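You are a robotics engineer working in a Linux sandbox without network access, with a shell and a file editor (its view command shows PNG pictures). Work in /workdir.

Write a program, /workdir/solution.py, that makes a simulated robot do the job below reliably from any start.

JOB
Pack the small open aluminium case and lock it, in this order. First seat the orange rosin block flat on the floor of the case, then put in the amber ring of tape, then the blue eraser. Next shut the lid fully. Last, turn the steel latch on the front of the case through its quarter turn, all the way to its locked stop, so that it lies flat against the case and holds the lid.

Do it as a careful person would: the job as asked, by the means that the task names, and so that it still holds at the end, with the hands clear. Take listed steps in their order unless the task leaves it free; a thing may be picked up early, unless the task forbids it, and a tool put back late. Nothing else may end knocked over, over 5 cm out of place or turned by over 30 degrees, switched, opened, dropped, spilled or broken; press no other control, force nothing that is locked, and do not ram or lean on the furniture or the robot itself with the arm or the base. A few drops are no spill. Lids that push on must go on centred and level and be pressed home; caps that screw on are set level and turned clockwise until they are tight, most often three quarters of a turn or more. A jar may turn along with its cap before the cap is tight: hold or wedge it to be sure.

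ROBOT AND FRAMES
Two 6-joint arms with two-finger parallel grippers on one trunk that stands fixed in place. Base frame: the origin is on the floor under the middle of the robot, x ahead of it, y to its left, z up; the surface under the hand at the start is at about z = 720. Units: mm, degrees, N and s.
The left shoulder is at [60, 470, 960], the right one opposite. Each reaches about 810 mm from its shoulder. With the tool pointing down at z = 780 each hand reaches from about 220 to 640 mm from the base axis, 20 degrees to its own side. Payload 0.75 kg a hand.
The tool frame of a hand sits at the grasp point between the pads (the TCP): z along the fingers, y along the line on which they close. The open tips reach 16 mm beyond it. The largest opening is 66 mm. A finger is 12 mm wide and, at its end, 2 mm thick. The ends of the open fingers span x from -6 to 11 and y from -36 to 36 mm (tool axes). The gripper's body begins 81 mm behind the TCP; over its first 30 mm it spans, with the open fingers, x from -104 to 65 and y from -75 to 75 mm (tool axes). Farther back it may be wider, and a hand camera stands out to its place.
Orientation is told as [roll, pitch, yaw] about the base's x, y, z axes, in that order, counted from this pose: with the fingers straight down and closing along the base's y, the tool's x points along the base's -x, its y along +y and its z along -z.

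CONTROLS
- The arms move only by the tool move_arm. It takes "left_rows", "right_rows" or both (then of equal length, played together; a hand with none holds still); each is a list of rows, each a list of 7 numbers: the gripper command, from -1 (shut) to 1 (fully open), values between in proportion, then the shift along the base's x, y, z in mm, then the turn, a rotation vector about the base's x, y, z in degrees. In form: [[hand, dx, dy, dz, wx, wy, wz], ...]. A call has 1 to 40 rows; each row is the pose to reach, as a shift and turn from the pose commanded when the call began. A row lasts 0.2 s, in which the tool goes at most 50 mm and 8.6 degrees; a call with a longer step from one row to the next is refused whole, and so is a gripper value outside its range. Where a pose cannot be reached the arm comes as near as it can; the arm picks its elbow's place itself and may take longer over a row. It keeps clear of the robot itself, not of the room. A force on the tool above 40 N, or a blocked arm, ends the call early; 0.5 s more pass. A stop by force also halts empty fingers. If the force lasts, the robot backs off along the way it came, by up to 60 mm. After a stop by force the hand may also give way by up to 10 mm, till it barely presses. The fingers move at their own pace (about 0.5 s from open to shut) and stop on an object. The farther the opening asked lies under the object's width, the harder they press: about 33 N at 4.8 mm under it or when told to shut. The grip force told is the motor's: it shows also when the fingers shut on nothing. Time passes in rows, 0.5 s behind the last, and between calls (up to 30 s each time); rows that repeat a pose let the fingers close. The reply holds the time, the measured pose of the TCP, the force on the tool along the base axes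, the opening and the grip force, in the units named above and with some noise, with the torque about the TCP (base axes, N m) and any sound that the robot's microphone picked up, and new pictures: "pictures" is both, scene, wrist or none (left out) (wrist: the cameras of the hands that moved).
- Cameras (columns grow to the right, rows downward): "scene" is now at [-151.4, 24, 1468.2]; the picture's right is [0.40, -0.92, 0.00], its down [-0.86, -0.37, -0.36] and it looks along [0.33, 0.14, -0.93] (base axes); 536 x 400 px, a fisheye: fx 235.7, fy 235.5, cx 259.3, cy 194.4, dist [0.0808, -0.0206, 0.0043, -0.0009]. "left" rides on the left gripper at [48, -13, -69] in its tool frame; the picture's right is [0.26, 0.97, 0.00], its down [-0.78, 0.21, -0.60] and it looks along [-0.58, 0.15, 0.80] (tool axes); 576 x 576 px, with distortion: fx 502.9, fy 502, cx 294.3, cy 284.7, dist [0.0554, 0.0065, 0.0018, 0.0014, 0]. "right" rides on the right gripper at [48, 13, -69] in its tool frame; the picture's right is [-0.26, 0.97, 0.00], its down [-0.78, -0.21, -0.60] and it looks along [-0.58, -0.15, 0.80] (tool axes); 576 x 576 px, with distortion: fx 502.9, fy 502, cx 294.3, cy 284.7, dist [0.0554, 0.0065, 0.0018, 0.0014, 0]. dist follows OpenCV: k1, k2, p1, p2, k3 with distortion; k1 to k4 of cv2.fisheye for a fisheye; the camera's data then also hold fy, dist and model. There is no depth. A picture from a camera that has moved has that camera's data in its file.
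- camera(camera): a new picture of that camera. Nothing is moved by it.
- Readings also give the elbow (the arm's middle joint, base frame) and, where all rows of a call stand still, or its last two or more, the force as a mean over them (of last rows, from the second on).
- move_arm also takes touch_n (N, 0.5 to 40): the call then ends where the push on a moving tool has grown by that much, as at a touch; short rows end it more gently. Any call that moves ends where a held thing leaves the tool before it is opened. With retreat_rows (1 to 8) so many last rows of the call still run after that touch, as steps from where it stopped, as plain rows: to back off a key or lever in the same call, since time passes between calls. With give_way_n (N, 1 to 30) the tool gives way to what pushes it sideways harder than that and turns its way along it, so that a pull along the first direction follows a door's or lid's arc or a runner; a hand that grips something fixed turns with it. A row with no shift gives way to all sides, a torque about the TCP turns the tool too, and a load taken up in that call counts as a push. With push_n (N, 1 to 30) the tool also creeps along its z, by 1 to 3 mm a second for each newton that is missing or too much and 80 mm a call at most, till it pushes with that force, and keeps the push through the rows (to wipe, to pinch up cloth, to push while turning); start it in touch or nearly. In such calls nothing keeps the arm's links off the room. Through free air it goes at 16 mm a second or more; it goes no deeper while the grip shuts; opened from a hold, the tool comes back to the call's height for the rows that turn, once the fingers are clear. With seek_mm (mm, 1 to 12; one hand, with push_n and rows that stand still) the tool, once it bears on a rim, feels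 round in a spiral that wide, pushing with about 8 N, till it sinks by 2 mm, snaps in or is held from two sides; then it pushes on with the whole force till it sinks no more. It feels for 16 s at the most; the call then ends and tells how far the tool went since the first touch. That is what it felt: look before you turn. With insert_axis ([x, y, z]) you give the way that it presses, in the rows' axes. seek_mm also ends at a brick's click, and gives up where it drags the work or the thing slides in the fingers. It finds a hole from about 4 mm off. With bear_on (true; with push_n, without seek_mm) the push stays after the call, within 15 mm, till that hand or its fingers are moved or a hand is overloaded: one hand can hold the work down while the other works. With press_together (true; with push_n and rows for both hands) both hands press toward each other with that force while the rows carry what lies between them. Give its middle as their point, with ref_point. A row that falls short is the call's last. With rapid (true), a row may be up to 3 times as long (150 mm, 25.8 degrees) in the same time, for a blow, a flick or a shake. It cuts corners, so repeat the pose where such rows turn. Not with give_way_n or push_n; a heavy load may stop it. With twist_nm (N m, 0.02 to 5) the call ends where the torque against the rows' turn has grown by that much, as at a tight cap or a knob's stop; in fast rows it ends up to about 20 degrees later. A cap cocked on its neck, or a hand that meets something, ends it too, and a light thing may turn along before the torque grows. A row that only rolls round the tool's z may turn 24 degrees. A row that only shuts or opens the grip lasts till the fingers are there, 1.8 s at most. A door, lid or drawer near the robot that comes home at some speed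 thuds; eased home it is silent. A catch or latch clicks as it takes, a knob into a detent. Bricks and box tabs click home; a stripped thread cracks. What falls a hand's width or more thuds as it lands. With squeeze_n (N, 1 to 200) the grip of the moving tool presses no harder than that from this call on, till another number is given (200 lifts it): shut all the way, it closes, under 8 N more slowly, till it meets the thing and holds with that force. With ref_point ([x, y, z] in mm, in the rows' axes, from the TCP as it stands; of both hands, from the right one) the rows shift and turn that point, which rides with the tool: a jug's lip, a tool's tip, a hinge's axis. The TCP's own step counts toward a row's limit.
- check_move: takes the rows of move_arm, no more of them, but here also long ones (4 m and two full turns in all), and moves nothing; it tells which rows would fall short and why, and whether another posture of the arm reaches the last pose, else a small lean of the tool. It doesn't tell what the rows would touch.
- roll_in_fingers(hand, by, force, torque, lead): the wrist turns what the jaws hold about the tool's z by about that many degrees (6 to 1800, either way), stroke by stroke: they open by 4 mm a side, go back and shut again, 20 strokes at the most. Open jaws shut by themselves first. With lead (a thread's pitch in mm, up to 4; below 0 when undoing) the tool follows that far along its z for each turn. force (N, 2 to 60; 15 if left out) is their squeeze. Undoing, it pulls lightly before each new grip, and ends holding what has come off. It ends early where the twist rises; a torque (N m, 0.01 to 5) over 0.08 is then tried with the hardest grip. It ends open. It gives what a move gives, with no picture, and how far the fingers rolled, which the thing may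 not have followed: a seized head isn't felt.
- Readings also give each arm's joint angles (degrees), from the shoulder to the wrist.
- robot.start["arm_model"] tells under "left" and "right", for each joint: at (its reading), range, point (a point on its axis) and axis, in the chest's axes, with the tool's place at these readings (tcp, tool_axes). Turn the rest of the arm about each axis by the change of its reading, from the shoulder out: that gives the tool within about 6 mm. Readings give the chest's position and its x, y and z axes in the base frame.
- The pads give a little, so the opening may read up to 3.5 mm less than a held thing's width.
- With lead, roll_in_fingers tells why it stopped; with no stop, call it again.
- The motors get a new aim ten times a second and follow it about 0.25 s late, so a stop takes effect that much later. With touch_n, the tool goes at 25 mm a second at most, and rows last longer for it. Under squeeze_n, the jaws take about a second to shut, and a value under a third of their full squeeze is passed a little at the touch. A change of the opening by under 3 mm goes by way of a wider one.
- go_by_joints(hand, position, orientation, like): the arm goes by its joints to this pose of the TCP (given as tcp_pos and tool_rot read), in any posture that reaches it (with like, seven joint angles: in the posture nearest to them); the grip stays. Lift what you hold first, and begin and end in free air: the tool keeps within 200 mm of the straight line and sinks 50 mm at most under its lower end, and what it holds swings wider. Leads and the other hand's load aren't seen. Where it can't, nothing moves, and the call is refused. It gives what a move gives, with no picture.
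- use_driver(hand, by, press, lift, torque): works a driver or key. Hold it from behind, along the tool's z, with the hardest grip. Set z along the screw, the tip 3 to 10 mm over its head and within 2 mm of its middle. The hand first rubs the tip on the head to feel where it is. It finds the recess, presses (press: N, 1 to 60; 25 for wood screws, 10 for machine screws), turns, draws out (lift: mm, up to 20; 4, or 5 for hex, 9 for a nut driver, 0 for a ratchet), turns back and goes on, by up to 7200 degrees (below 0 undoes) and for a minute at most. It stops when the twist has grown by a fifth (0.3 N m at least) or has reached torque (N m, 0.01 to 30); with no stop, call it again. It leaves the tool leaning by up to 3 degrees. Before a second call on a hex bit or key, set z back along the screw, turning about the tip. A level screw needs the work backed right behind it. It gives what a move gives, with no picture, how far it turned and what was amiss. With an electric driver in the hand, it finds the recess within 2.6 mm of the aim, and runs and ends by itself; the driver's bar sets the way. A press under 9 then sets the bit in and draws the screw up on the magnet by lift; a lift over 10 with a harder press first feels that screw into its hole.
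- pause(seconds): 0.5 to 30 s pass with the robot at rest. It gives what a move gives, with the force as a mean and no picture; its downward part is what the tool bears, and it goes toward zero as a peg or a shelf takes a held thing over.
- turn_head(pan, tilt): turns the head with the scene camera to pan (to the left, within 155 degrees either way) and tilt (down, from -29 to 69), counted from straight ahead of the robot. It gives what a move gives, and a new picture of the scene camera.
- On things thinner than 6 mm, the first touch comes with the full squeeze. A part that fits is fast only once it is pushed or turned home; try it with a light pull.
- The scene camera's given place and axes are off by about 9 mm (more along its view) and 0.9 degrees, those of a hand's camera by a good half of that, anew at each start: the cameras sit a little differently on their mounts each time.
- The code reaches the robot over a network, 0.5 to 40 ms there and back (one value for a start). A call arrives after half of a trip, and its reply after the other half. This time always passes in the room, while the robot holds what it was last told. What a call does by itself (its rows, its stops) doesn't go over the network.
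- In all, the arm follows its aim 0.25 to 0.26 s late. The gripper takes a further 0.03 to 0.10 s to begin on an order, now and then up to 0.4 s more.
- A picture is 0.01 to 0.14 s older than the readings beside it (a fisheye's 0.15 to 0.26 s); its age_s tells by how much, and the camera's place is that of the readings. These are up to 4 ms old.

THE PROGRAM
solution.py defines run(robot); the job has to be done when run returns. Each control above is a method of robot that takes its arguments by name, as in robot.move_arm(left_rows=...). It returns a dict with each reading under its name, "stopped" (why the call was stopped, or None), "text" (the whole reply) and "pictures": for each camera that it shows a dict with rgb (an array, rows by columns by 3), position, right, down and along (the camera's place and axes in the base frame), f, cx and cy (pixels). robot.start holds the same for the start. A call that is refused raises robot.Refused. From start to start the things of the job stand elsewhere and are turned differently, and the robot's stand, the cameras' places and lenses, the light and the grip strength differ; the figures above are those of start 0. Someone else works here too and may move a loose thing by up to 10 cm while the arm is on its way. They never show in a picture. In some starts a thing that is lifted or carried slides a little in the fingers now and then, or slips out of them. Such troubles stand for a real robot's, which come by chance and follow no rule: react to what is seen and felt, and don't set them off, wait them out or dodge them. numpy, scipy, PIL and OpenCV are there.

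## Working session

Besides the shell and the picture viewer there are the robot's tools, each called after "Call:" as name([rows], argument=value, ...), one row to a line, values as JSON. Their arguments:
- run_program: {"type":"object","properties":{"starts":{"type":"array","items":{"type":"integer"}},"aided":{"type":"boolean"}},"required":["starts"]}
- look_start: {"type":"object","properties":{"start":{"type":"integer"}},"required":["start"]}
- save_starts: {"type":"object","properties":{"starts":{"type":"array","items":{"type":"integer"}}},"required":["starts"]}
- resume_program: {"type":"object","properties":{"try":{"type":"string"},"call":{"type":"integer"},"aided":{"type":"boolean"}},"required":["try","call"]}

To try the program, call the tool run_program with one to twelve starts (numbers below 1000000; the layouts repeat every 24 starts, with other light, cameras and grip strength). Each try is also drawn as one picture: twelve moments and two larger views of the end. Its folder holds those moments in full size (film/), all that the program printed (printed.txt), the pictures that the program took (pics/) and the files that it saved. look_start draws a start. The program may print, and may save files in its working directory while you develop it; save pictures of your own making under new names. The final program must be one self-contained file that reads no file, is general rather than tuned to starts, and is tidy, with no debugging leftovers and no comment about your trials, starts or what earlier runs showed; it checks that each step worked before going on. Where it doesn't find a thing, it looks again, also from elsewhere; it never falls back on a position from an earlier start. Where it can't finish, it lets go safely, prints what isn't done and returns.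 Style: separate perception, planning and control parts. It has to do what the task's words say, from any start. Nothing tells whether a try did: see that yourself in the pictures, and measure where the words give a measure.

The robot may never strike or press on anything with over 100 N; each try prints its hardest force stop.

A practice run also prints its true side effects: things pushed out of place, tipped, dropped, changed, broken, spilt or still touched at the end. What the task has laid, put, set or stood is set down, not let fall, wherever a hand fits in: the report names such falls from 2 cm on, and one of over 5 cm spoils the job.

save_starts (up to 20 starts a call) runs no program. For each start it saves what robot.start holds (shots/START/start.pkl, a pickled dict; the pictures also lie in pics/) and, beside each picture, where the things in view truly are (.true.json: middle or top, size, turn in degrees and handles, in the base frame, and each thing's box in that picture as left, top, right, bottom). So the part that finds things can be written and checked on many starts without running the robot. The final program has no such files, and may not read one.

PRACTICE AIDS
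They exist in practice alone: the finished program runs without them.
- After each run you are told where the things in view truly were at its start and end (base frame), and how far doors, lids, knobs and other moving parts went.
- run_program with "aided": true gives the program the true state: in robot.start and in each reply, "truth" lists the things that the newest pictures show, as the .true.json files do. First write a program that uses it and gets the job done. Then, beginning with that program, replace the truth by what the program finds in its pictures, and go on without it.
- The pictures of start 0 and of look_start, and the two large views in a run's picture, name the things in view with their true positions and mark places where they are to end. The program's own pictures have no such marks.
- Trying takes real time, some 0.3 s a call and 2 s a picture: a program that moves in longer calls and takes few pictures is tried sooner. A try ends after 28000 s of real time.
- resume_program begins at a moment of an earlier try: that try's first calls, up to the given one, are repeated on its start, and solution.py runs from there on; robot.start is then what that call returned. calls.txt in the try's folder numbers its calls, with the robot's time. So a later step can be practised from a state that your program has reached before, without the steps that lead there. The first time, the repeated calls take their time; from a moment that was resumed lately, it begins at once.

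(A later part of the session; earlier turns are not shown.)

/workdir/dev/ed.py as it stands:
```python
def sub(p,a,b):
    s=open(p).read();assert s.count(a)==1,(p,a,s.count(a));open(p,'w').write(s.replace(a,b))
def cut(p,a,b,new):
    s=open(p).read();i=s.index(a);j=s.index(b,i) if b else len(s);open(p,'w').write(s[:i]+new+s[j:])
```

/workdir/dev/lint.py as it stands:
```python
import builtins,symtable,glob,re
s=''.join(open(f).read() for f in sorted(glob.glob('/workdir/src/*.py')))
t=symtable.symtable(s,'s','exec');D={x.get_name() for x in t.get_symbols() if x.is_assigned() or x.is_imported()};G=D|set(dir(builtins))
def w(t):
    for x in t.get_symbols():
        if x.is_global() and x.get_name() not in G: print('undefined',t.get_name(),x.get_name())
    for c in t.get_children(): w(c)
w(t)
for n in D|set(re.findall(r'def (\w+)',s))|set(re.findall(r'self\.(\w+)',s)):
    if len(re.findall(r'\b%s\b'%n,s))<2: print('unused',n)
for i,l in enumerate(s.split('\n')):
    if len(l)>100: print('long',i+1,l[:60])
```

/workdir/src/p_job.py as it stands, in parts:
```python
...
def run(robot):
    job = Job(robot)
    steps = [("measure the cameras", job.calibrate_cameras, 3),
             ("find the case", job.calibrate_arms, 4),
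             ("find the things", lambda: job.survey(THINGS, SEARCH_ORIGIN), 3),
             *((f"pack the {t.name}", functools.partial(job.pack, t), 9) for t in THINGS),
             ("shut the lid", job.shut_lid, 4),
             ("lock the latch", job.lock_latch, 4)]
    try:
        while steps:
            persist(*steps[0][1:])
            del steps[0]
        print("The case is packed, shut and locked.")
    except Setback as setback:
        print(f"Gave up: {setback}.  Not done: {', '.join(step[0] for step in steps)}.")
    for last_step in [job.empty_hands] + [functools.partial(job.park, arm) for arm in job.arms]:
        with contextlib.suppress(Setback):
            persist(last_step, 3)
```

```bash
cd /workdir && cat src/a_geometry.py src/b_view.py src/c_fingers.py
```

```text
"""Packs the rosin, the tape and the eraser into the aluminium case, shuts it and locks it.

Parts: geometry, perception, planning, control, job.  Units are mm, degrees and N.
"""
import contextlib
import copy
import functools
import itertools
from dataclasses import dataclass, replace

import cv2
import numpy as np
from scipy.optimize import least_squares
from scipy.spatial.transform import Rotation

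# ======================================================================================
# Geometry: frames, the arms' kinematics and the shapes of the things
# ======================================================================================

HANDS = ("left", "right")
SIDE = {"left": 1.0, "right": -1.0}
TABLE_Z = 720.0
UP = np.array([0.0, 0.0, 1.0])
POINTING_DOWN = np.diag([-1.0, 1.0, -1.0])
TIP = np.array([2.5, 0.0, 16.0])  # middle between the finger ends, in the tool frame
FULL_OPENING = 66.0

UPPER_ARM, UPPER_ARM_CRANK, FOREARM, WRIST_TO_TCP = 305.94, 11.31, 300.0, 199.8


def rot_x(angle):
    c, s = np.cos(np.radians(angle)), np.sin(np.radians(angle))
    return np.array([[1, 0, 0], [0, c, -s], [0, s, c]])


def rot_y(angle):
    c, s = np.cos(np.radians(angle)), np.sin(np.radians(angle))
    return np.array([[c, 0, s], [0, 1, 0], [-s, 0, c]])


def rot_z(angle):
    c, s = np.cos(np.radians(angle)), np.sin(np.radians(angle))
    return np.array([[c, -s, 0], [s, c, 0], [0, 0, 1]])


def rot_vec(vector):
    return cv2.Rodrigues(np.radians(np.asarray(vector, float)))[0]


def turn_of(matrix):
    return Rotation.from_matrix(matrix).as_rotvec(degrees=True)


def norm(vectors):
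    return np.sqrt(np.einsum("...i,...i", vectors, vectors))


def unit(vectors):
    vectors = np.asarray(vectors, float)
    return vectors / np.maximum(norm(vectors), 1e-9)[..., None]


def wrap(angle, period=360.0):
    return (angle + period / 2) % period - period / 2


class Pose:
    """A rigid frame: origin p, axes in the columns of R.  Calling it maps points out of it."""

    def __init__(self, p=(0, 0, 0), R=None):
        self.p = np.array(p, float)
        self.R = np.eye(3) if R is None else np.array(R, float)

    def __call__(self, points):
        return np.asarray(points, float) @ self.R.T + self.p

    def __matmul__(self, other):
        return Pose(self(other.p), self.R @ other.R)

    def inverse(self):
        return Pose(-self.p @ self.R, self.R.T)

    def local(self, points):
        return (np.asarray(points, float) - self.p) @ self.R

    def shifted(self, shift):
        return Pose(self.p + shift, self.R)

    def nudged(self, change):
        """Shifted by change[:3] and turned about its origin by the rotation vector change[3:]."""
        return Pose(self.p + change[:3], rot_vec(change[3:6]) @ self.R)

    def beyond(self, other):
        """The change by which another pose is nudged into this one."""
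        return np.append(self.p - other.p, turn_of(self.R @ other.R.T))

    @property
    def yaw(self):
        return np.degrees(np.arctan2(self.R[1, 0] - self.R[0, 1], self.R[0, 0] + self.R[1, 1]))

    @property
    def tilt(self):
        return np.degrees(np.arccos(np.clip(self.R[2, 2], -1, 1)))


class Box:
    """A block between two corners that are given in a frame."""

    def __init__(self, frame, low, high):
        low, high = np.array(low, float), np.array(high, float)
        self.frame, self.half = frame @ Pose((low + high) / 2), np.abs(high - low) / 2

    def distance(self, points):
        """Distance of points from the block, below zero inside it."""
        beyond = np.abs(self.frame.local(points)) - self.half
        deepest = np.maximum(np.maximum(beyond[..., 0], beyond[..., 1]), beyond[..., 2])
        return norm(np.maximum(beyond, 0)) + np.minimum(deepest, 0)

    def surface(self, spacing):
        ticks = [np.linspace(-1, 1, 2 + int(2 * half / spacing)) for half in self.half]
        grid = np.array(list(itertools.product(*ticks)))
        return self.frame(grid[np.abs(grid).max(axis=1) == 1] * self.half)


def leaning(lean, yaw=0.0):
    """Tool axes with the fingers tilted from straight down toward the heading yaw."""
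    return rot_z(yaw) @ rot_y(-lean) @ POINTING_DOWN


def tool_at(tip, R):
    """The tool pose with the axes R whose finger ends are at tip."""
    return Pose(np.asarray(tip, float) - R @ TIP, R)


def in_work_area(point):
    return 120 < point[0] < 640 and abs(point[1]) < 450


def shoulder(hand):
    return np.array([60.0, 470.0 * SIDE[hand], 960.0])


def forward(hand, q):
    """The tool pose for six joint angles."""
    s = -SIDE[hand]
    waist = rot_z(s * q[0])
    forearm = waist @ rot_y(q[1] + q[2])
    R = forearm @ rot_z(s * q[3]) @ rot_y(q[4]) @ rot_z(s * q[5])
    elbow = shoulder(hand) + waist @ rot_y(q[1] + UPPER_ARM_CRANK)[:, 2] * UPPER_ARM
    return Pose(elbow + forearm[:, 2] * FOREARM + R[:, 2] * WRIST_TO_TCP, R)


def inverse(hand, tool):
    """Joint angles for a tool pose, elbow up.  Out of reach, the elbow comes out straight."""
    s = -SIDE[hand]
    wrist = tool.p - tool.R[:, 2] * WRIST_TO_TCP - shoulder(hand)
    waist = np.degrees(np.arctan2(wrist[1], wrist[0]))
    cos_bend = (wrist @ wrist - UPPER_ARM ** 2 - FOREARM ** 2) / (2 * UPPER_ARM * FOREARM)
    bend = np.arccos(np.clip(cos_bend, -1, 1))
    upper = np.degrees(np.arctan2(norm(wrist[:2]), wrist[2])
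                       - np.arctan2(FOREARM * np.sin(bend), UPPER_ARM + FOREARM * np.cos(bend)))
    bend = np.degrees(bend)
    M = (rot_z(waist) @ rot_y(upper + bend)).T @ tool.R
    roll, pitch, spin = np.degrees([np.arctan2(M[1, 2], M[0, 2]),
                                    np.arccos(np.clip(M[2, 2], -1, 1)),
                                    np.arctan2(M[2, 1], -M[2, 0])])
    return np.array([s * waist, upper - UPPER_ARM_CRANK, bend + UPPER_ARM_CRANK,
                     s * roll, pitch, s * spin])


def finger_hull(side, opening):
    """Corners of one wedge-shaped finger in the tool frame."""
    sections = [(16.0, -2.4, 7.4, 0.1, 1.7), (-28.0, -18.0, 16.5, 4.4, 21.5),
                (-43.0, -23.5, 28.5, 5.9, 25.5), (-54.0, -21.0, 26.0, 7.0, 26.0)]
    return np.array([[x, side * (opening / 2 + y), z] for z, x0, x1, y0, y1 in sections
                     for x in (x0, x1) for y in (y0, y1)])


# The case's frame lies under its middle: x from the latch to the hinge, z up.
CASE_HALF = np.array([38.0, 54.0])
CASE_WALL, CASE_FLOOR, CASE_RIM = 3.0, 3.0, 50.0
LID_HINGE, LID_OPEN, LID_THICKNESS = np.array([39.0, 0.0, 50.0]), 100.0, 32.0
LATCH_PIVOT, LATCH_OPEN = np.array([-41.0, 0.0, 22.0]), 80.0


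def hinged(pivot, angle):
    return Pose(pivot, rot_y(angle)) @ Pose(-pivot)


def lid_frame(angle):
    """Maps points of the shut lid to where they are at an opening angle."""
    return hinged(LID_HINGE, angle)


def latch_frame(angle):
    """Maps points of the locked latch to where they are at an opening angle."""
    return hinged(LATCH_PIVOT, -angle)


@dataclass(frozen=True)
class Thing:
    """A thing to pack.  Its frame lies at its middle; the fingers take it across its y."""
    name: str
    colour: str
    size: tuple
    rounding: float
    bore: float = 0.0  # the hole of a ring

    @property
    def half(self):
        return np.array(self.size) / 2

    def hull(self):
        core = self.half - self.rounding
        if self.bore:
            profile = core * [1, 0, 1] + self.rounding * unit([[1, 0, 0], [1, 0, 1], [0, 0, 1]])
            profile = np.concatenate([profile, profile * [1, 1, -1]])
            return np.concatenate([profile @ rot_z(angle).T for angle in range(0, 360, 10)])
        corner = core + self.rounding * unit(list(itertools.product((0, 1), repeat=3))[1:])
        return np.concatenate([corner * signs for signs in itertools.product((1, -1), repeat=3)])


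ROSIN = Thing("rosin block", "orange", (46.0, 36.0, 16.0), 2.0)
TAPE = Thing("ring of tape", "orange", (40.3, 40.3, 12.0), 0.2, bore=28.8)
ERASER = Thing("eraser", "blue", (49.6, 15.6, 8.0), 3.0)
THINGS = (ROSIN, TAPE, ERASER)


# ======================================================================================
# Perception
# ======================================================================================

def sample(image, pixels):
    """Bilinear values of an image at pixels of shape (rows, columns, 2)."""
    return np.atleast_3d(cv2.remap(image, pixels.astype(np.float32), None, cv2.INTER_LINEAR,
                                   borderMode=cv2.BORDER_REPLICATE))


def best_first(options):
    return sorted(options, key=lambda option: -option[0])


def camera_pose(picture):
    axes = np.array([picture["right"], picture["down"], picture["along"]], float).T
    return Pose(picture["position"], Rotation.from_matrix(axes).as_matrix())


def nominal_mount(hand):
    """Where a hand's camera is meant to sit, in the tool frame."""
    s = SIDE[hand]
    right = unit([0.256 * s, 0.9667, 0.0])
    down = unit(np.cross([-0.5768, 0.1527 * s, 0.8025], right))
    return Pose([48.0, -12.7 * s, -69.0], np.array([right, down, np.cross(right, down)]).T)


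class HandView:
    """An undistorted picture of a hand camera, with the tool pose that was read for it."""

    def __init__(self, hand, picture, opening, mount_shift):
        self.focal = np.array([picture["f"], picture["fy"]])
        self.centre = np.array([picture["cx"], picture["cy"]])
        matrix = np.array([[self.focal[0], 0, self.centre[0]],
                           [0, self.focal[1], self.centre[1]], [0, 0, 1]])
        self.size = np.array(picture["rgb"].shape[1::-1])
        source, _ = cv2.initUndistortRectifyMap(matrix, np.array(picture["dist"], float), None,
                                                matrix, tuple(self.size), cv2.CV_32FC2)
        self.rgb = sample(np.asarray(picture["rgb"], np.float32), source)
        self.valid = ((source > 1) & (source < self.size - 2)).all(axis=2)
        self.shade = np.log(cv2.GaussianBlur(self.rgb, (0, 0), 0.7) + 25.0)
        self.hand, self.opening = hand, opening
        self.tool = camera_pose(picture) @ nominal_mount(hand).inverse()
        self.mount = nominal_mount(hand).shifted(mount_shift)

    def project(self, points):
        """Pixels of points that are given in the tool frame."""
        seen = self.mount.local(points)
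        return seen[..., :2] / np.maximum(seen[..., 2:], 1.0) * self.focal + self.centre

    def scale_at(self, point):
        """Pixels per mm at a point in the tool frame."""
        return self.focal[0] / norm(point - self.mount.p)

    def ray(self, pixel):
        """Direction through a pixel, in the tool frame."""
        return self.mount.R @ unit(np.append((np.asarray(pixel) - self.centre) / self.focal, 1.0))

    def within(self, mask, pixels):
        index = np.clip(np.rint(pixels).astype(int), 0, self.size - 1)
        return mask[index[..., 1], index[..., 0]] & (np.abs(index - pixels) < 1).all(axis=-1)


class Edges:
    """Points along straight model edges.  Each edge is (start, end, bright): bright is a
    direction toward the side that looks brighter, or None where either side may."""

    def __init__(self, segments, spacing):
        rows = []
        for start, end, bright in segments:
            start, end = np.array(start, float), np.array(end, float)
            count = max(1, int(norm(end - start) / spacing))
            rows += [(start + (end - start) * (i + 0.5) / count, unit(end - start),
                      np.zeros(3) if bright is None else bright) for i in range(count)]
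        self.points, self.along, self.bright = map(np.array, zip(*rows))

    def seen(self, view, pose):
        """Pixels and normals (toward the bright side) of the model at a pose in the tool frame."""
        pixels = view.project(pose(self.points))
        along = unit(view.project(pose(self.points + self.along)) - pixels)
        normals = along[:, ::-1] * [1, -1]
        to_bright = view.project(pose(self.points + self.bright)) - pixels
        return pixels, normals * np.where((normals * to_bright).sum(1) < 0, -1, 1)[:, None]

    def contrast(self, step):
        """Edge strength from colour steps of shape (points, any, 3)."""
        signed = self.bright.any(axis=1)[:, None]
        return np.where(signed, step.mean(axis=-1), np.sqrt((step ** 2).mean(axis=-1)))


def search_edges(view, edges, poses, usable, reach, stride):
    """Slides the model over the picture from each pose; returns (score, pose), best first."""
    shifts = np.arange(-reach, reach + 1, stride)
    shifts = np.stack(np.meshgrid(shifts, shifts), -1).reshape(-1, 2)
    soft = cv2.GaussianBlur(view.shade, (0, 0), 0.4 * stride)
    matches = []
    for pose in poses:
        pixels, normals = edges.seen(view, pose)
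        at, across = pixels[:, None] + shifts, 0.8 * stride * normals[:, None]
        strength = edges.contrast(sample(soft, at + across) - sample(soft, at - across))
        score = (np.tanh(strength / 0.5) * view.within(usable, at)).mean(axis=0)
        middle = pose(edges.points.mean(axis=0))
        distance = norm(middle - view.mount.p)
        target = view.mount.p + distance * view.ray(view.project(middle) + shifts[score.argmax()])
        matches.append((score.max(), pose.shifted(target - middle)))
    return best_first(matches)


def snap_edges(view, edges, pose, usable, reach):
    """For each model point the best picture edge along its normal: pixel, normal, weight."""
    pixels, normals = edges.seen(view, pose)
    steps = np.arange(-reach - 1.5, reach + 1.6, 0.5)
    profile = sample(view.shade, pixels[:, None] + normals[:, None] * steps[:, None])
    strength, steps = edges.contrast(profile[:, 4:] - profile[:, :-4]), steps[2:-2]
    before, here, after = strength[:, :-2], strength[:, 1:-1], strength[:, 2:]
    peaks = np.where((here >= before) & (here >= after), np.maximum(here, 0), 0)
    rows, best = np.arange(len(pixels)), (peaks / (1 + (steps[1:-1] / reach) ** 2)).argmax(axis=1)
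    before, here, after = before[rows, best], here[rows, best], after[rows, best]
    finer = np.clip(0.25 * (after - before) / np.maximum(2 * here - before - after, 1e-6), -1, 1)
    found = pixels + normals * (steps[best + 1] + finer)[:, None]
    weight = np.clip((peaks[rows, best] - 0.03) / 0.15, 0, 1)
    return found, normals, weight * (view.within(usable, pixels) & view.within(usable, found))


def fit_edges(view, edges, pose, usable, prior, reaches=(7, 5, 3, 2)):
    """Refines a pose on the picture's edges; prior(pose) gives further residuals.
    Returns the pose and, per point, how well it lies on an edge (0 to 1)."""
    for reach in reaches:
        found, normals, weight = snap_edges(view, edges, pose, usable, reach)

        def misses(candidate):
            return ((view.project(candidate(edges.points)) - found) * normals).sum(axis=1)

        def residuals(change):
            candidate = pose.nudged(change)
            miss = misses(candidate)
            softened = miss / (1 + (miss / (0.3 * reach)) ** 2) ** 0.35
            return np.concatenate([0.4 * np.sqrt(weight) * softened, prior(candidate)])

        pose = pose.nudged(least_squares(residuals, np.zeros(6), max_nfev=15).x)
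    return pose, weight * np.exp(-0.5 * (misses(pose) / (0.45 * reaches[-1])) ** 2)


def found_share(view, points, usable, on_edge, least_in_sight=0.6):
    """The share of the edge points in sight that the picture bears out."""
    in_sight = view.within(usable, view.project(points)).sum()
    return on_edge.sum() / max(in_sight, least_in_sight * len(points), 1)


def outline_mask(view, points):
    """The pixels covered by the convex hull of points in the tool frame."""
    mask = np.zeros(view.valid.shape, np.uint8)
    pixels = np.rint(np.clip(view.project(points), -2e4, 2e4)).astype(np.int32)
    return cv2.fillConvexPoly(mask, cv2.convexHull(pixels), 1) > 0


def grown(mask, radius):
    disc = cv2.getStructuringElement(cv2.MORPH_ELLIPSE, (2 * radius + 1, 2 * radius + 1))
    return cv2.dilate(mask.astype(np.uint8), disc) > 0


def clear_of_fingers(view):
    fingers = [outline_mask(view, finger_hull(side, view.opening)) for side in (1, -1)]
    return view.valid & ~grown(fingers[0] | fingers[1], 6)


def measure_mount(view):
    """How far the camera sits off its nominal place, from the dark finger ends in its picture.
    Returns the share of their outline that was found and the shift in the tool frame."""
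    segments = []
    for s in (1, -1):
        inner = s * (view.opening / 2 + 0.1)
        near, far = np.array([7.4, inner, 16.1]), np.array([-2.4, inner, 15.9])
        outer = near + [0, s * 1.65, 0]
        segments += [(outer, outer + 14 * np.array([0.205, s * 0.426, -1]), [1, 0, 0]),
                     (near, far, [0, -s, 0]),
                     (far, far + 20 * np.array([-0.356, s * 0.098, -1]), [0, -s, 0])]
    edges = Edges(segments, 1.0)
    depths = [Pose(view.mount.R[:, 2] * d) for d in range(-16, 17, 2)]
    pose = search_edges(view, edges, depths, view.valid, 72, 4)[0][1]
    pose, on_edge = fit_edges(view, edges, pose, view.valid, lambda p: turn_of(p.R) / 0.05)
    return on_edge.mean(), view.mount.p - nominal_mount(view.hand).p - pose.p
```

```bash
cd /workdir && cat src/d_case.py src/e_things.py src/f_calibrate.py
```

```text
def mirrored(segments):
    flip = np.array([1, -1, 1])
    return segments + [(a * flip, b * flip, None if bright is None else bright * flip)
                       for a, b, bright in segments]


def placed(frame, segments):
    return [(frame(a), frame(b), None if bright is None else frame.R @ bright)
            for a, b, bright in segments]


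FRONT_EDGES = mirrored([((-37.3, 17, 10.1), (-37.3, 42, 10.1), (0, 0, -1)),
                        ((-38.0, 17, 41.0), (-38.0, 36, 41.0), (0, 0, 1)),
                        ((-37.8, 43.5, 11), (-37.8, 43.5, 35), (0, 1, 0)),
                        ((-39.4, 13.9, 17), (-39.4, 13.9, 39), (0, -1, 0))])
RIM_EDGES = mirrored([((-34.9, 0, 49.8), (-34.9, 38, 49.8), (-1, 0, 0)),
                      ((-37.9, 16, 49.4), (-37.9, 36, 49.4), (1, 0, 1)),
                      ((38.1, 0, 49.4), (38.1, 42, 49.4), None),
                      ((-22, 51.0, 49.6), (22, 51.0, 49.6), (0, 1, 0)),
                      ((-28, 54.2, 49.5), (28, 54.2, 49.5), (0, -1, 0)),
                      ((35.0, 0, 40.7), (35.0, 36, 40.7), (0, 0, 1))])
LID_RIM_EDGES = mirrored([((-28, 54.0, 50.6), (28, 54.0, 50.6), None),
                          ((37.9, 20, 50.9), (37.9, 42, 50.9), None),
                          ((-35.0, 18, 51.1), (-35.0, 38, 51.1), None),
                          ((35.2, 0, 50.6), (35.2, 38, 50.6), None)])
LID_OUTSIDE_EDGES = mirrored([((-38.0, 16, 67.6), (-38.0, 42, 67.6), (0, 0, 1)),
                              ((-38.0, 16, 58.3), (-38.0, 42, 58.3), (0, 0, -1)),
                              ((-37.8, 43.5, 59), (-37.8, 43.5, 67), (0, 1, 0)),
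                              ((-27.2, 18, 82.0), (-27.2, 40, 82.0), (-1, 0, 0)),
                              ((26.0, 0, 82.0), (26.0, 20, 82.0), (1, 0, 0)),
                              ((-24, 43.3, 82.0), (15, 43.3, 82.0), (0, 1, 0))])
LATCH_BARS = np.array([[(-42.3, y, z) for y in range(-5, 6, 2)] for z in (40.0, 58.1)])
CASE_SEEN = 0.62  # share of the edges


def lid_segments(angle):
    return placed(lid_frame(angle), LID_OUTSIDE_EDGES if angle < 30 else LID_RIM_EDGES)


def case_edges(lid_angle):
    """The edges that show from the front; with None, those that show whatever the lid does."""
    if lid_angle is None:
        return Edges(FRONT_EDGES, 2.0)
    return Edges(FRONT_EDGES + RIM_EDGES * (lid_angle > 70) + lid_segments(lid_angle), 3.0)


def fit_case(view, edges, guess, doubt, usable):
    """The share of its edges found, and the case's pose in the tool frame, searched within
    doubt (mm, degrees) of a guess."""
    middle = Pose(edges.points.mean(axis=0))
    toward = (guess @ middle).p - view.mount.p
    distance = norm(toward)
    reach = int(view.focal[0] * (doubt[0] / distance + np.radians(doubt[1])))

    def around(pose, depths, turns):
        return [(pose @ middle).nudged(np.append(toward / distance * d, view.mount.R @ turn))
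                @ middle.inverse() for d in depths for turn in turns]

    def prior(pose):
        return turn_of(pose.R @ guess.R.T) / 4.0

    rolls = [(0, 0, a) for a in np.linspace(-doubt[1], doubt[1], 1 + 2 * int(doubt[1] / 3))]
    depths = np.linspace(-doubt[0], doubt[0], 1 + 2 * int(doubt[0] / 6))
    rough = search_edges(view, edges, around(guess, depths, rolls), usable, reach, 4)[0][1]
    tilts = np.linspace(-doubt[1], doubt[1], 1 + 2 * int(doubt[1] / 3)) * 0.8
    turns = list(itertools.product(tilts, tilts, (-2, 0, 2)))
    starts = search_edges(view, edges, around(rough, (-6, 0, 6), turns), usable, 10, 2)[:4]
    pose, on_edge = max((fit_edges(view, edges, start, usable, prior, (5, 3, 2))
                         for _, start in starts), key=lambda fit: fit[1].sum())
    return found_share(view, pose(edges.points), usable, on_edge), pose


def spot_case(view, tool, edges, centre):
    """Searches the table around a point for the case; returns what fit_case returns."""
    usable, to_tool = clear_of_fingers(view), tool.inverse()
    guesses = [to_tool @ Pose([centre[0] + x, centre[1] + y, TABLE_Z], rot_z(yaw))
               for x in range(-90, 91, 30) for y in (-70, 0, 70) for yaw in range(-24, 25, 6)]
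    fits = []
    for _, guess in search_edges(view, edges, guesses, usable, 76, 4)[:3]:
        fits.append(fit_case(view, edges, guess, (24, 6), usable))
        if fits[-1][0] > CASE_SEEN:
            break
    return best_first(fits)[0]


def case_in_place(view, edges, expected, usable):
    """Whether the few edges in a close picture show the case where it is expected."""
    def prior(pose):
        change = expected.inverse() @ pose
        return np.append((change(UP * CASE_RIM) - UP * CASE_RIM) / [2.0, 2.0, 1.0],
                         turn_of(change.R) / 0.5)

    scale = view.scale_at(expected(UP * CASE_RIM))
    starts = [expected @ Pose([x, y, 0]) for x in range(-4, 5, 2) for y in range(-4, 5, 2)]
    start = search_edges(view, edges, starts, usable, 0, int(scale))[0][1]
    pose, on_edge = fit_edges(view, edges, start, usable, prior, scale * np.array([2, 1.4, 1.0]))
    return found_share(view, pose(edges.points), usable, on_edge, 0.05) > 0.5


def measure_lid(view, case, usable):
    """The lid's opening angle; case is the case's pose in the tool frame."""
    return max((search_edges(view, Edges(lid_segments(angle), 3.0), [case], usable, 0, 2)[0][0],
                angle) for angle in range(0, int(LID_OPEN) + 1))[1]


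def measure_latch(view, case):
    """The latch's opening angle, from its two gleaming cross bars; None if they do not show."""
    grey = view.shade.mean(axis=2)

    def gleam(angle):
        pixels = view.project(case(latch_frame(angle)(LATCH_BARS)))
        across = 0.22 * (pixels[0, -1] - pixels[0, 0])[::-1] * [1, -1]
        beside = np.maximum(sample(grey, pixels + across), sample(grey, pixels - across))
        return (sample(grey, pixels) - beside).mean(axis=1).min()

    strength, angle = max((gleam(angle), angle) for angle in range(-5, int(LATCH_OPEN) + 8))
    return angle if strength > 0.12 else None


THING_SEEN = 0.55  # share of the outline
HELD_PRECISION = np.array([3.3, 3.3, 6.3, 7.0, 6.5, 7.0])  # of find_held, as shift and turn
BLOB_LEVELS = {"orange": (0.9, 1.15, 1.35), "blue": (0.2, 0.55, 0.7)}


def blobs(mask, least_area=60):
    contours, _ = cv2.findContours(mask.astype(np.uint8), cv2.RETR_EXTERNAL,
                                   cv2.CHAIN_APPROX_SIMPLE)
    return [cv2.convexHull(c) for c in contours if cv2.contourArea(c) >= least_area]


def glare_on_orange(warmth, brightness):
    """How much each pixel glares (0 to 1) in broad patches that adjoin something orange."""
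    orange = np.zeros(warmth.shape, np.uint8)
    for hull in blobs(warmth > 0.95):
        cv2.fillConvexPoly(orange, hull, 1)
    orange = grown(orange, 5)
    wood = np.append(brightness[(np.abs(warmth - 0.5) < 0.25) & ~orange], 4.5)
    glare = np.clip((brightness - np.percentile(wood, 90) - 0.08) / 0.3, 0, 1)
    _, patches = cv2.connectedComponents(grown(~grown(glare < 0.4, 6), 9).astype(np.uint8))
    return glare * (orange | np.isin(patches, patches[orange & (patches > 0)]))


def tinted(view, colour, on_lining=0.0):
    """A copy of the view whose shade tells how orange or blue each pixel is.  Against the case's
    dark brown lining, orange shows by its brightness: on_lining (0 to 1) blends that in."""
    log = np.log(cv2.GaussianBlur(view.rgb, (0, 0), 0.9) + 12.0)
    warmth = log[..., 0] - log[..., 2]
    if colour == "blue":
        tint = -warmth
    else:
        glare = glare_on_orange(warmth, log.mean(axis=2))
        tint = np.maximum(np.clip(warmth, 0.5, 1.4), 0.5 + 0.9 * glare)
        tint += on_lining * (np.clip(log[..., 0] + 0.7 * warmth, 3.7, 5.8) - tint)
    view = copy.copy(view)
    view.shade = tint.astype(np.float32)
    return view


def ring_top(ring):
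    return [(rot_z(a) @ point, rot_z(a + 12) @ point, None) for a in range(0, 360, 12)
            for point in ([ring.half[0], 0, ring.half[2]], [ring.bore / 2, 0, ring.half[2]])]


def outline(view, thing, pose):
    """A block's silhouette, tinted on the inside, or a ring's silhouette and top edges."""
    pixels = view.project(pose(thing.hull)).astype(np.float32)
    corners = thing.hull[cv2.convexHull(pixels, returnPoints=False)[:, 0]]
    sides = [(a, b) for a, b in zip(corners, np.roll(corners, -1, axis=0)) if norm(b - a) > 1.2]
    if thing.bore:
        return Edges([(a, b, None) for a, b in sides if min(a[2], b[2]) < 0] + ring_top(thing), 2.0)
    return Edges([(a, b, -unit(a + b)) for a, b in sides], 2.0)


def fit_outline(view, thing, guesses, usable, prior, reach, least_in_sight):
    """The share of its outline found, and the thing's pose in the tool frame, searched within
    reach (mm) of the guesses."""
    scale = view.scale_at(guesses[0].p)
    stride = max(2, int((0.8 if thing.bore else 1.2) * scale))
    pose = best_first(search_edges(view, outline(view, thing, guess), [guess], usable,
                                   int(reach * scale), stride)[0] for guess in guesses)[0][1]
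    for snap in (2.5, 1.8, 1.3, 1.0) if thing.bore else (4.0, 2.5, 1.5, 1.0):
        edges = outline(view, thing, pose)
        pose, on_edge = fit_edges(view, edges, pose, usable, prior, [max(3.2, snap * scale)])
    sides = np.abs(edges.along[:, 0]) > 0.7
    slender = thing.size[0] > 2 * thing.size[1]  # then only its ends tell it from a stripe
    return min(found_share(view, pose(edges.points[part]), usable, on_edge[part], least_in_sight)
               for part in ((sides, ~sides) if slender else [slice(None)])), pose


def fit_lying(view, tool, thing, middle, usable, reach, least_in_sight):
    """Fits a thing that lies flat, within reach (mm) of a point.  Returns the share of its
    outline that was found and its pose in the base frame."""
    def prior(pose):
        pose = tool @ pose
        return np.append(np.degrees(pose.R[:2, 2]) / 0.5, (pose.p[2] - middle[2]) / 2.0)

    fits = []
    for yaws in [[0]] if thing.bore else [range(-45, 45, 9), range(45, 135, 9)]:
        guesses = [tool.inverse() @ Pose(middle, rot_z(yaw)) for yaw in yaws]
        share, pose = fit_outline(view, thing, guesses, usable, prior, reach, least_in_sight)
        fits.append((share, tool @ pose))
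    return best_first(fits)[0]


def find_on_table(view, tool, thing, usable):
    """Tries each patch of the thing's colour and size; returns what fit_lying returns."""
    tints, eye, height = tinted(view, thing.colour), tool(view.mount.p), TABLE_Z + thing.half[2]
    fits, tried = [(0.0, None)], []
    for level in BLOB_LEVELS[thing.colour]:
        for hull in blobs((tints.shade > level) & usable):
            ray = tool.R @ view.ray(cv2.minAreaRect(hull)[0])
            middle = eye + ray * (height - eye[2]) / min(ray[2], -0.05)
            face = thing.size[0] * thing.size[1] * view.scale_at(tool.local(middle)) ** 2
            grazing = norm(middle - eye) > -1000 * ray[2]
            if (0.25 < cv2.contourArea(hull) / face < 3.5 and in_work_area(middle) and not grazing
                    and all(norm(middle - other) > 5 for other in tried)):
                tried.append(middle)
                fits.append(fit_lying(view if thing.bore else tints, tool, thing, middle, usable,
                                      22.0, 0.9))
    return best_first(fits)[0]


def find_held(view, thing, expected):
    """The share of its outline found and the pose in the tool frame of a thing that the pads
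    hold: it may have slid along them or swivelled between them."""
    def prior(pose):
        return np.append((pose.p - expected.p) / [6.0, 0.5, 6.0],
                         turn_of(pose.R @ expected.R.T) / [1.0, 8.0, 1.0])

    shown = view if thing.bore else tinted(view, thing.colour, on_lining=0.5)
    usable, fits = clear_of_fingers(view), []
    for pitches in ((0,), (10, 20, 30), (-10, -20, -30)):
        guesses = [expected.nudged(np.array([0, 0, z, 0, pitch, 0]))
                   for z in (0, -4, 4, -9, 9) for pitch in pitches]
        share, pose = fit_outline(shown, thing, guesses, usable, prior, 12.0, 0.45)
        fits.append((share - 0.02 * norm(prior(pose)), pose))
    return best_first(fits)[0]


def outside_of_case(view, case):
    """The pixels that the case's body does not cover; case is its pose in the tool frame."""
    return ~outline_mask(view, whole_case(case).surface(200))


def inside_of_case(view, case):
    """The pixels that show the inside of the case through its opening."""
    inner = CASE_HALF - CASE_WALL - 1.5
    return outline_mask(view, Box(case, (*-inner, CASE_RIM), (*inner, CASE_RIM)).surface(200))


def find_in_case(view, tool, case, thing, level, usable):
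    """Looks in the case for a thing that rests at about a level above the table.
    Returns what fit_lying returns."""
    usable = usable & inside_of_case(view, tool.inverse() @ case)
    if not usable.any():
        return 0.0, None
    if not thing.bore:
        view = tinted(view, thing.colour, on_lining=1.0)
    share, pose = fit_lying(view, tool, thing, case(UP * (level + thing.half[2])), usable, 36, 0.35)
    inside = (np.abs(case.local(pose(thing.hull))[:, :2]) < CASE_HALF + 1).all()
    return share * inside, pose


JOINT_OFFSET_SPREAD = np.array([1.5, 1.0, 1.3, 3.0, 2.5, 2.5])


@dataclass
class Sighting:
    """The case as one hand saw it: the joint angles read and its pose in the tool frame."""
    hand: str
    q: np.ndarray
    case: Pose


def on_table(pose):
    """The upright pose on the table nearest to a measured pose of the case."""
    middle = pose([0, 0, CASE_RIM])
    return Pose([middle[0], middle[1], TABLE_Z], rot_z(pose.yaw))


def stands_upright(pose):
    return pose.tilt < 6 and abs(pose.p[2] - TABLE_Z) < 12


def calibrate(sightings):
    """The joint offsets with which all sightings show one case upright on the table.
    Returns them by hand, the case's pose and each sighting's miss."""
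    first = on_table(forward(sightings[0].hand, sightings[0].q) @ sightings[0].case)
    landmark = Pose([0, 0, CASE_RIM])

    def unpack(x):
        case = Pose(first.p + [x[12], x[13], 0], rot_z(first.yaw + x[14]))
        return dict(zip(HANDS, x[:12].reshape(2, 6))), case

    def misses(x):
        offsets, case = unpack(x)
        seen = [forward(s.hand, s.q + offsets[s.hand]) @ s.case @ landmark for s in sightings]
        return np.array([[*(pose.p - case(landmark.p)), *(2.5 * turn_of(pose.R @ case.R.T))]
                         for pose in seen])

    def residuals(x):
        offsets, _ = unpack(x)
        tip_errors = [forward(hand, q + offsets[hand])(TIP) - forward(hand, q)(TIP)
                      for hand, q in {s.hand: s.q for s in sightings}.items()]
        return np.concatenate([misses(x).ravel(), x[:12] / np.tile(JOINT_OFFSET_SPREAD, 2),
                               np.ravel(tip_errors) / 6.0])

    best = least_squares(residuals, np.zeros(15), loss="soft_l1", f_scale=2.0).x
    return (*unpack(best), norm(misses(best)))
```

```bash
cd /workdir && python3 - <<'E'
exec(open('dev/ed.py').read())
sub('src/p_job.py','''    except Setback as setback:
        print(f"Gave up: {setback}.  Not done''','''    except Exception as trouble:  # whatever it is, the hands still let go and withdraw
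        print(f"Gave up: {trouble}.  Not done''')
E
cat src/*.py > solution.py && python3 dev/lint.py; python3 -c "import ast;ast.parse(open('/workdir/solution.py').read())"; grep -n -i "truth\|open(\|pickle\|start[0-9]\|trial\|earlier" solution.py; awk 'length>100' solution.py | wc -l; rm -rf src_026; cp -r src src_026
```

```text
unused __call__
unused __matmul__
0
```

Call:
run_program(starts=[1000,1001,1002,1003,1004,1005,1006,1007,1008,1009,1010,1011])

```text
start 1000: the program ran to its end; ended at 313 s after 129 calls; force stops 0; side effects: none; picture: runs/027_start1000/film.png
truly, at the start (base frame, mm): rosin block middle [295.0, -82.0, 728.0], turned 90.0 degrees; parts case top [420.0, 0.0, 723.0], turned -90.0 degrees; amber tape roll middle [246.0, 52.0, 726.0], turned -59.0 degrees; blue eraser middle [292.0, 182.0, 724.0], turned 112.0 degrees; parts case lid middle [487.0, 0.0, 805.0], turned to 100.0 degrees (shut 0.0, open 100.0); parts case latch middle [365.0, 0.0, 743.0], turned to 80.0 degrees (shut 0.0, open 80.0); aluminium parts case middle [420.0, 0.0, 745.0], turned -90.0 degrees; glass screen guard middle [552.0, 171.0, 720.0], turned 142.0 degrees; navy curtain middle [524.0, -482.0, 1033.0], its own corners [[504.0, -649.0, 153.0], [533.0, -308.0, 154.0], [537.0, -305.0, 1910.0], [519.0, -650.0, 1910.0]], 2% lying open; alcohol bottle cap middle [669.0, -152.0, 822.0], turned 72.0 degrees; sealed cleaner tin middle [629.0, 73.0, 788.0], turned 83.0 degrees; toothpick pot cap middle [659.0, -226.0, 784.0], turned 90.0 degrees; repair book cover middle [545.0, 338.0, 734.0], turned to -0.0 degrees (shut 0.0, open 180.0); repair book middle [545.0, 338.0, 727.0], turned 86.0 degrees; toothpick middle [650.0, -229.0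, 753.0], turned 90.0 degrees; toothpick middle [655.0, -215.0, 753.0], turned 90.0 degrees
truly, at the end (base frame, mm): parts case lid middle [424.0, -1.0, 792.0], turned to -0.0 degrees (shut 0.0, open 100.0); parts case latch middle [382.0, 1.0, 756.0], turned to 0.1 degrees (shut 0.0, open 80.0); steel parts dish middle [490.0, 455.0, 728.0], turned 90.0 degrees; repair book cover middle [545.0, 338.0, 734.0], turned to -0.0 degrees (shut 0.0, open 180.0); repair book middle [545.0, 338.0, 727.0], turned 86.0 degrees; navy curtain middle [524.0, -482.0, 1033.0], its own corners [[504.0, -649.0, 153.0], [533.0, -308.0, 154.0], [537.0, -305.0, 1910.0], [519.0, -650.0, 1910.0]], 2% lying open; glass screen guard middle [552.0, 171.0, 720.0], turned 142.0 degrees; heating mat plug middle [440.0, 640.0, 753.0], turned 90.0 degrees; parts case handle middle [409.0, -1.0, 806.0], turned to -0.0 degrees (shut 0.0, open 178.0); toothpick pot cap middle [659.0, -226.0, 784.0], turned 90.0 degrees; aluminium parts case middle [424.0, -2.0, 745.0], turned -94.0 degrees; white wiping rag middle [643.0, 213.0, 724.0], its own corners [[643.0, 114.0, 721.0], [579.0, 206.0, 721.0], [646.0, 307.0, 721.0], [581.0, 221.0, 723.0]], 58% lying open; desk lamp cord middle [661.0, 427.0, 731.0]; alcohol bottle cap middle [669.0, -152.0, 822.0], turned 72.0 degrees; alcohol bottle middle [669.0, -152.0, 766.0], turned 72.0 degrees; sealed cleaner tin middle [629.0, 73.0, 788.0], turned 83.0 degrees
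truly, parts that move: parts case lid turns from 0 (shut) to 100 (open) degrees: 100 at the start, -0 to 100 on the way, -0 at the end; parts case latch turns from 0 (shut) to 80 (open) degrees: 80 at the start, 0.1 to 80 on the way, 0.1 at the end; repair book cover turns from 0 (shut) to 180 (open) degrees: -0 at the start, -0 to -0 on the way, -0 at the end; parts case handle turns from 0 (shut) to 178 (open) degrees: 0 at the start, 0 to 0.2 on the way, -0 at the end; nipper handle turns from 0 (shut) to 28 (open) degrees: -0 at the start, -0 to -0 on the way, -0 at the end; lamp lower arm turns from -15 (shut) to 35 (open) degrees: -0 at the start, -0 to -0 on the way, -0 at the end
the ring of tape is no longer where it was; trying again
The case is packed, shut and locked.

start 1001: the program ran to its end; ended at 854 s after 316 calls; force stops 0; side effects: none; picture: runs/027_start1001/film.png
truly, at the start (base frame, mm): rosin block middle [416.0, -220.0, 728.0], turned -106.0 degrees; parts case top [520.0, 0.0, 723.0], turned -90.0 degrees; amber tape roll middle [289.0, -25.0, 726.0], turned -25.0 degrees; blue eraser middle [483.0, 234.0, 724.0], turned -131.0 degrees; parts case lid middle [587.0, 0.0, 805.0], turned to 100.0 degrees (shut 0.0, open 100.0); parts case latch middle [465.0, 0.0, 743.0], turned to 80.0 degrees (shut 0.0, open 80.0); aluminium parts case middle [520.0, 0.0, 745.0], turned -90.0 degrees; parts case handle middle [604.0, 0.0, 817.0], turned to 0.0 degrees (shut 0.0, open 178.0)
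truly, at the end (base frame, mm): parts case lid middle [525.0, -7.0, 792.0], turned to -0.0 degrees (shut 0.0, open 100.0); parts case latch middle [482.0, -6.0, 756.0], turned to 0.1 degrees (shut 0.0, open 80.0); repair book cover middle [645.0, 338.0, 734.0], turned to -0.0 degrees (shut 0.0, open 180.0); navy curtain middle [624.0, -482.0, 1033.0], its own corners [[604.0, -649.0, 153.0], [633.0, -308.0, 154.0], [637.0, -305.0, 1910.0], [619.0, -650.0, 1910.0]], 2% lying open; repair book middle [645.0, 338.0, 727.0], turned 86.0 degrees; parts case handle middle [510.0, -7.0, 806.0], turned to -0.0 degrees (shut 0.0, open 178.0); heating mat plug middle [540.0, 640.0, 753.0], turned 90.0 degrees; glass screen guard middle [652.0, 171.0, 720.0], turned 142.0 degrees; aluminium parts case middle [525.0, -7.0, 745.0], turned -92.0 degrees
truly, parts that move: parts case lid turns from 0 (shut) to 100 (open) degrees: 100 at the start, -0 to 100 on the way, -0 at the end; parts case latch turns from 0 (shut) to 80 (open) degrees: 80 at the start, 0.1 to 80 on the way, 0.1 at the end; parts case handle turns from 0 (shut) to 178 (open) degrees: 0 at the start, 0 to 1.6 on the way, -0 at the end; repair book cover turns from 0 (shut) to 180 (open) degrees: -0 at the start, -0 to -0 on the way, -0 at the end; nipper handle turns from 0 (shut) to 28 (open) degrees: -0 at the start, -0 to -0 on the way, -0 at the end; lamp lower arm turns from -15 (shut) to 35 (open) degrees: -0 at the start, -0 to -0 on the way, -0 at the end; lamp swivel turns from -70 (shut) to 70 (open) degrees: -0 at the start, -0 to -0 on the way, -0 at the end
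the rosin block did not come to rest on its seat; trying again
the rosin block did not come to rest on its seat; trying again
the rosin block did not come to rest on its seat; trying again
the rosin block did not come to rest on its seat; trying again
the rosin block did not come to rest on its seat; trying again
the rosin block did not come to rest on its seat; trying again
The case is packed, shut and locked.

start 1002: the program ran to its end; ended at 296 s after 119 calls; force stops 0; side effects: none; picture: runs/027_start1002/film.png
truly, at the start (base frame, mm): rosin block middle [282.0, -163.0, 728.0], turned 77.0 degrees; parts case top [420.0, 50.0, 723.0], turned -90.0 degrees; amber tape roll middle [246.0, -62.0, 726.0], turned 133.0 degrees; parts case lid middle [487.0, 50.0, 805.0], turned to 100.0 degrees (shut 0.0, open 100.0); parts case latch middle [365.0, 50.0, 743.0], turned to 80.0 degrees (shut 0.0, open 80.0); parts case handle middle [503.0, 50.0, 817.0], turned to 0.0 degrees (shut 0.0, open 178.0); aluminium parts case middle [420.0, 50.0, 745.0], turned -90.0 degrees; sealed cleaner tin middle [629.0, 124.0, 788.0], turned 83.0 degrees; glass screen guard middle [552.0, 221.0, 720.0], turned 142.0 degrees; navy curtain middle [524.0, -432.0, 1033.0], its own corners [[505.0, -599.0, 153.0], [533.0, -258.0, 154.0], [537.0, -255.0, 1910.0], [519.0, -600.0, 1910.0]], 2% lying open
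truly, at the end (base frame, mm): parts case lid middle [423.0, 47.0, 792.0], turned to -0.0 degrees (shut 0.0, open 100.0); parts case latch middle [381.0, 48.0, 756.0], turned to 0.1 degrees (shut 0.0, open 80.0); navy curtain middle [524.0, -432.0, 1033.0], its own corners [[505.0, -599.0, 153.0], [533.0, -258.0, 154.0], [537.0, -255.0, 1910.0], [519.0, -600.0, 1910.0]], 2% lying open; repair book cover middle [545.0, 388.0, 734.0], turned to -0.0 degrees (shut 0.0, open 180.0); repair book middle [545.0, 388.0, 727.0], turned 86.0 degrees; parts case handle middle [408.0, 47.0, 806.0], turned to -0.0 degrees (shut 0.0, open 178.0); glass screen guard middle [552.0, 221.0, 720.0], turned 142.0 degrees; aluminium parts case middle [424.0, 47.0, 745.0], turned -92.0 degrees; desk lamp plug middle [570.0, 570.0, 753.0], turned 90.0 degrees; white wiping rag middle [643.0, 263.0, 724.0], its own corners [[643.0, 165.0, 721.0], [578.0, 257.0, 721.0], [646.0, 357.0, 721.0], [581.0, 271.0, 723.0]], 58% lying open; heating mat plug middle [440.0, 690.0, 753.0], turned 90.0 degrees; sealed cleaner tin middle [629.0, 124.0, 788.0], turned 83.0 degrees; toothpick pot cap middle [659.0, -176.0, 784.0], turned 90.0 degrees; desk lamp cord middle [661.0, 477.0, 731.0]; lamp swivel middle [718.0, 288.0, 767.0], turned to -0.0 degrees (shut -70.0, open 70.0)
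truly, parts that move: parts case lid turns from 0 (shut) to 100 (open) degrees: 100 at the start, -0 to 100 on the way, -0 at the end; parts case latch turns from 0 (shut) to 80 (open) degrees: 80 at the start, 0.1 to 80 on the way, 0.1 at the end; parts case handle turns from 0 (shut) to 178 (open) degrees: 0 at the start, 0 to 0.1 on the way, -0 at the end; repair book cover turns from 0 (shut) to 180 (open) degrees: -0 at the start, -0 to -0 on the way, -0 at the end; nipper handle turns from 0 (shut) to 28 (open) degrees: -0 at the start, -0 to -0 on the way, -0 at the end; lamp swivel turns from -70 (shut) to 70 (open) degrees: -0 at the start, -0 to -0 on the way, -0 at the end
The case is packed, shut and locked.

start 1003: the program ran to its end; ended at 302 s after 125 calls; force stops 0; side effects: none; picture: runs/027_start1003/film.png
truly, at the start (base frame, mm): rosin block middle [413.0, -232.0, 728.0], turned 50.0 degrees; parts case top [470.0, 0.0, 723.0], turned -90.0 degrees; blue eraser middle [440.0, 107.0, 724.0], turned -171.0 degrees; parts case lid middle [537.0, 0.0, 805.0], turned to 100.0 degrees (shut 0.0, open 100.0); parts case latch middle [415.0, 0.0, 743.0], turned to 80.0 degrees (shut 0.0, open 80.0); parts case handle middle [554.0, 0.0, 817.0], turned to 0.0 degrees (shut 0.0, open 178.0); aluminium parts case middle [470.0, 0.0, 745.0], turned -90.0 degrees; glass screen guard middle [602.0, 171.0, 720.0], turned 142.0 degrees; sealed cleaner tin middle [679.0, 73.0, 788.0], turned 83.0 degrees; repair book cover middle [595.0, 338.0, 734.0], turned to -0.0 degrees (shut 0.0, open 180.0); repair book middle [595.0, 338.0, 727.0], turned 86.0 degrees; navy curtain middle [574.0, -482.0, 1033.0], its own corners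 [[554.0, -649.0, 153.0], [583.0, -308.0, 154.0], [587.0, -305.0, 1910.0], [569.0, -650.0, 1910.0]], 2% lying open; phone display middle [727.0, 67.0, 792.0], turned 173.0 degrees; white wiping rag middle [693.0, 213.0, 724.0], its own corners [[693.0, 114.0, 721.0], [629.0, 206.0, 721.0], [696.0, 307.0, 721.0], [631.0, 221.0, 723.0]], 58% lying open; alcohol bottle cap middle [719.0, -152.0, 822.0], turned 72.0 degrees; toothpick pot cap middle [709.0, -226.0, 784.0], turned 90.0 degrees
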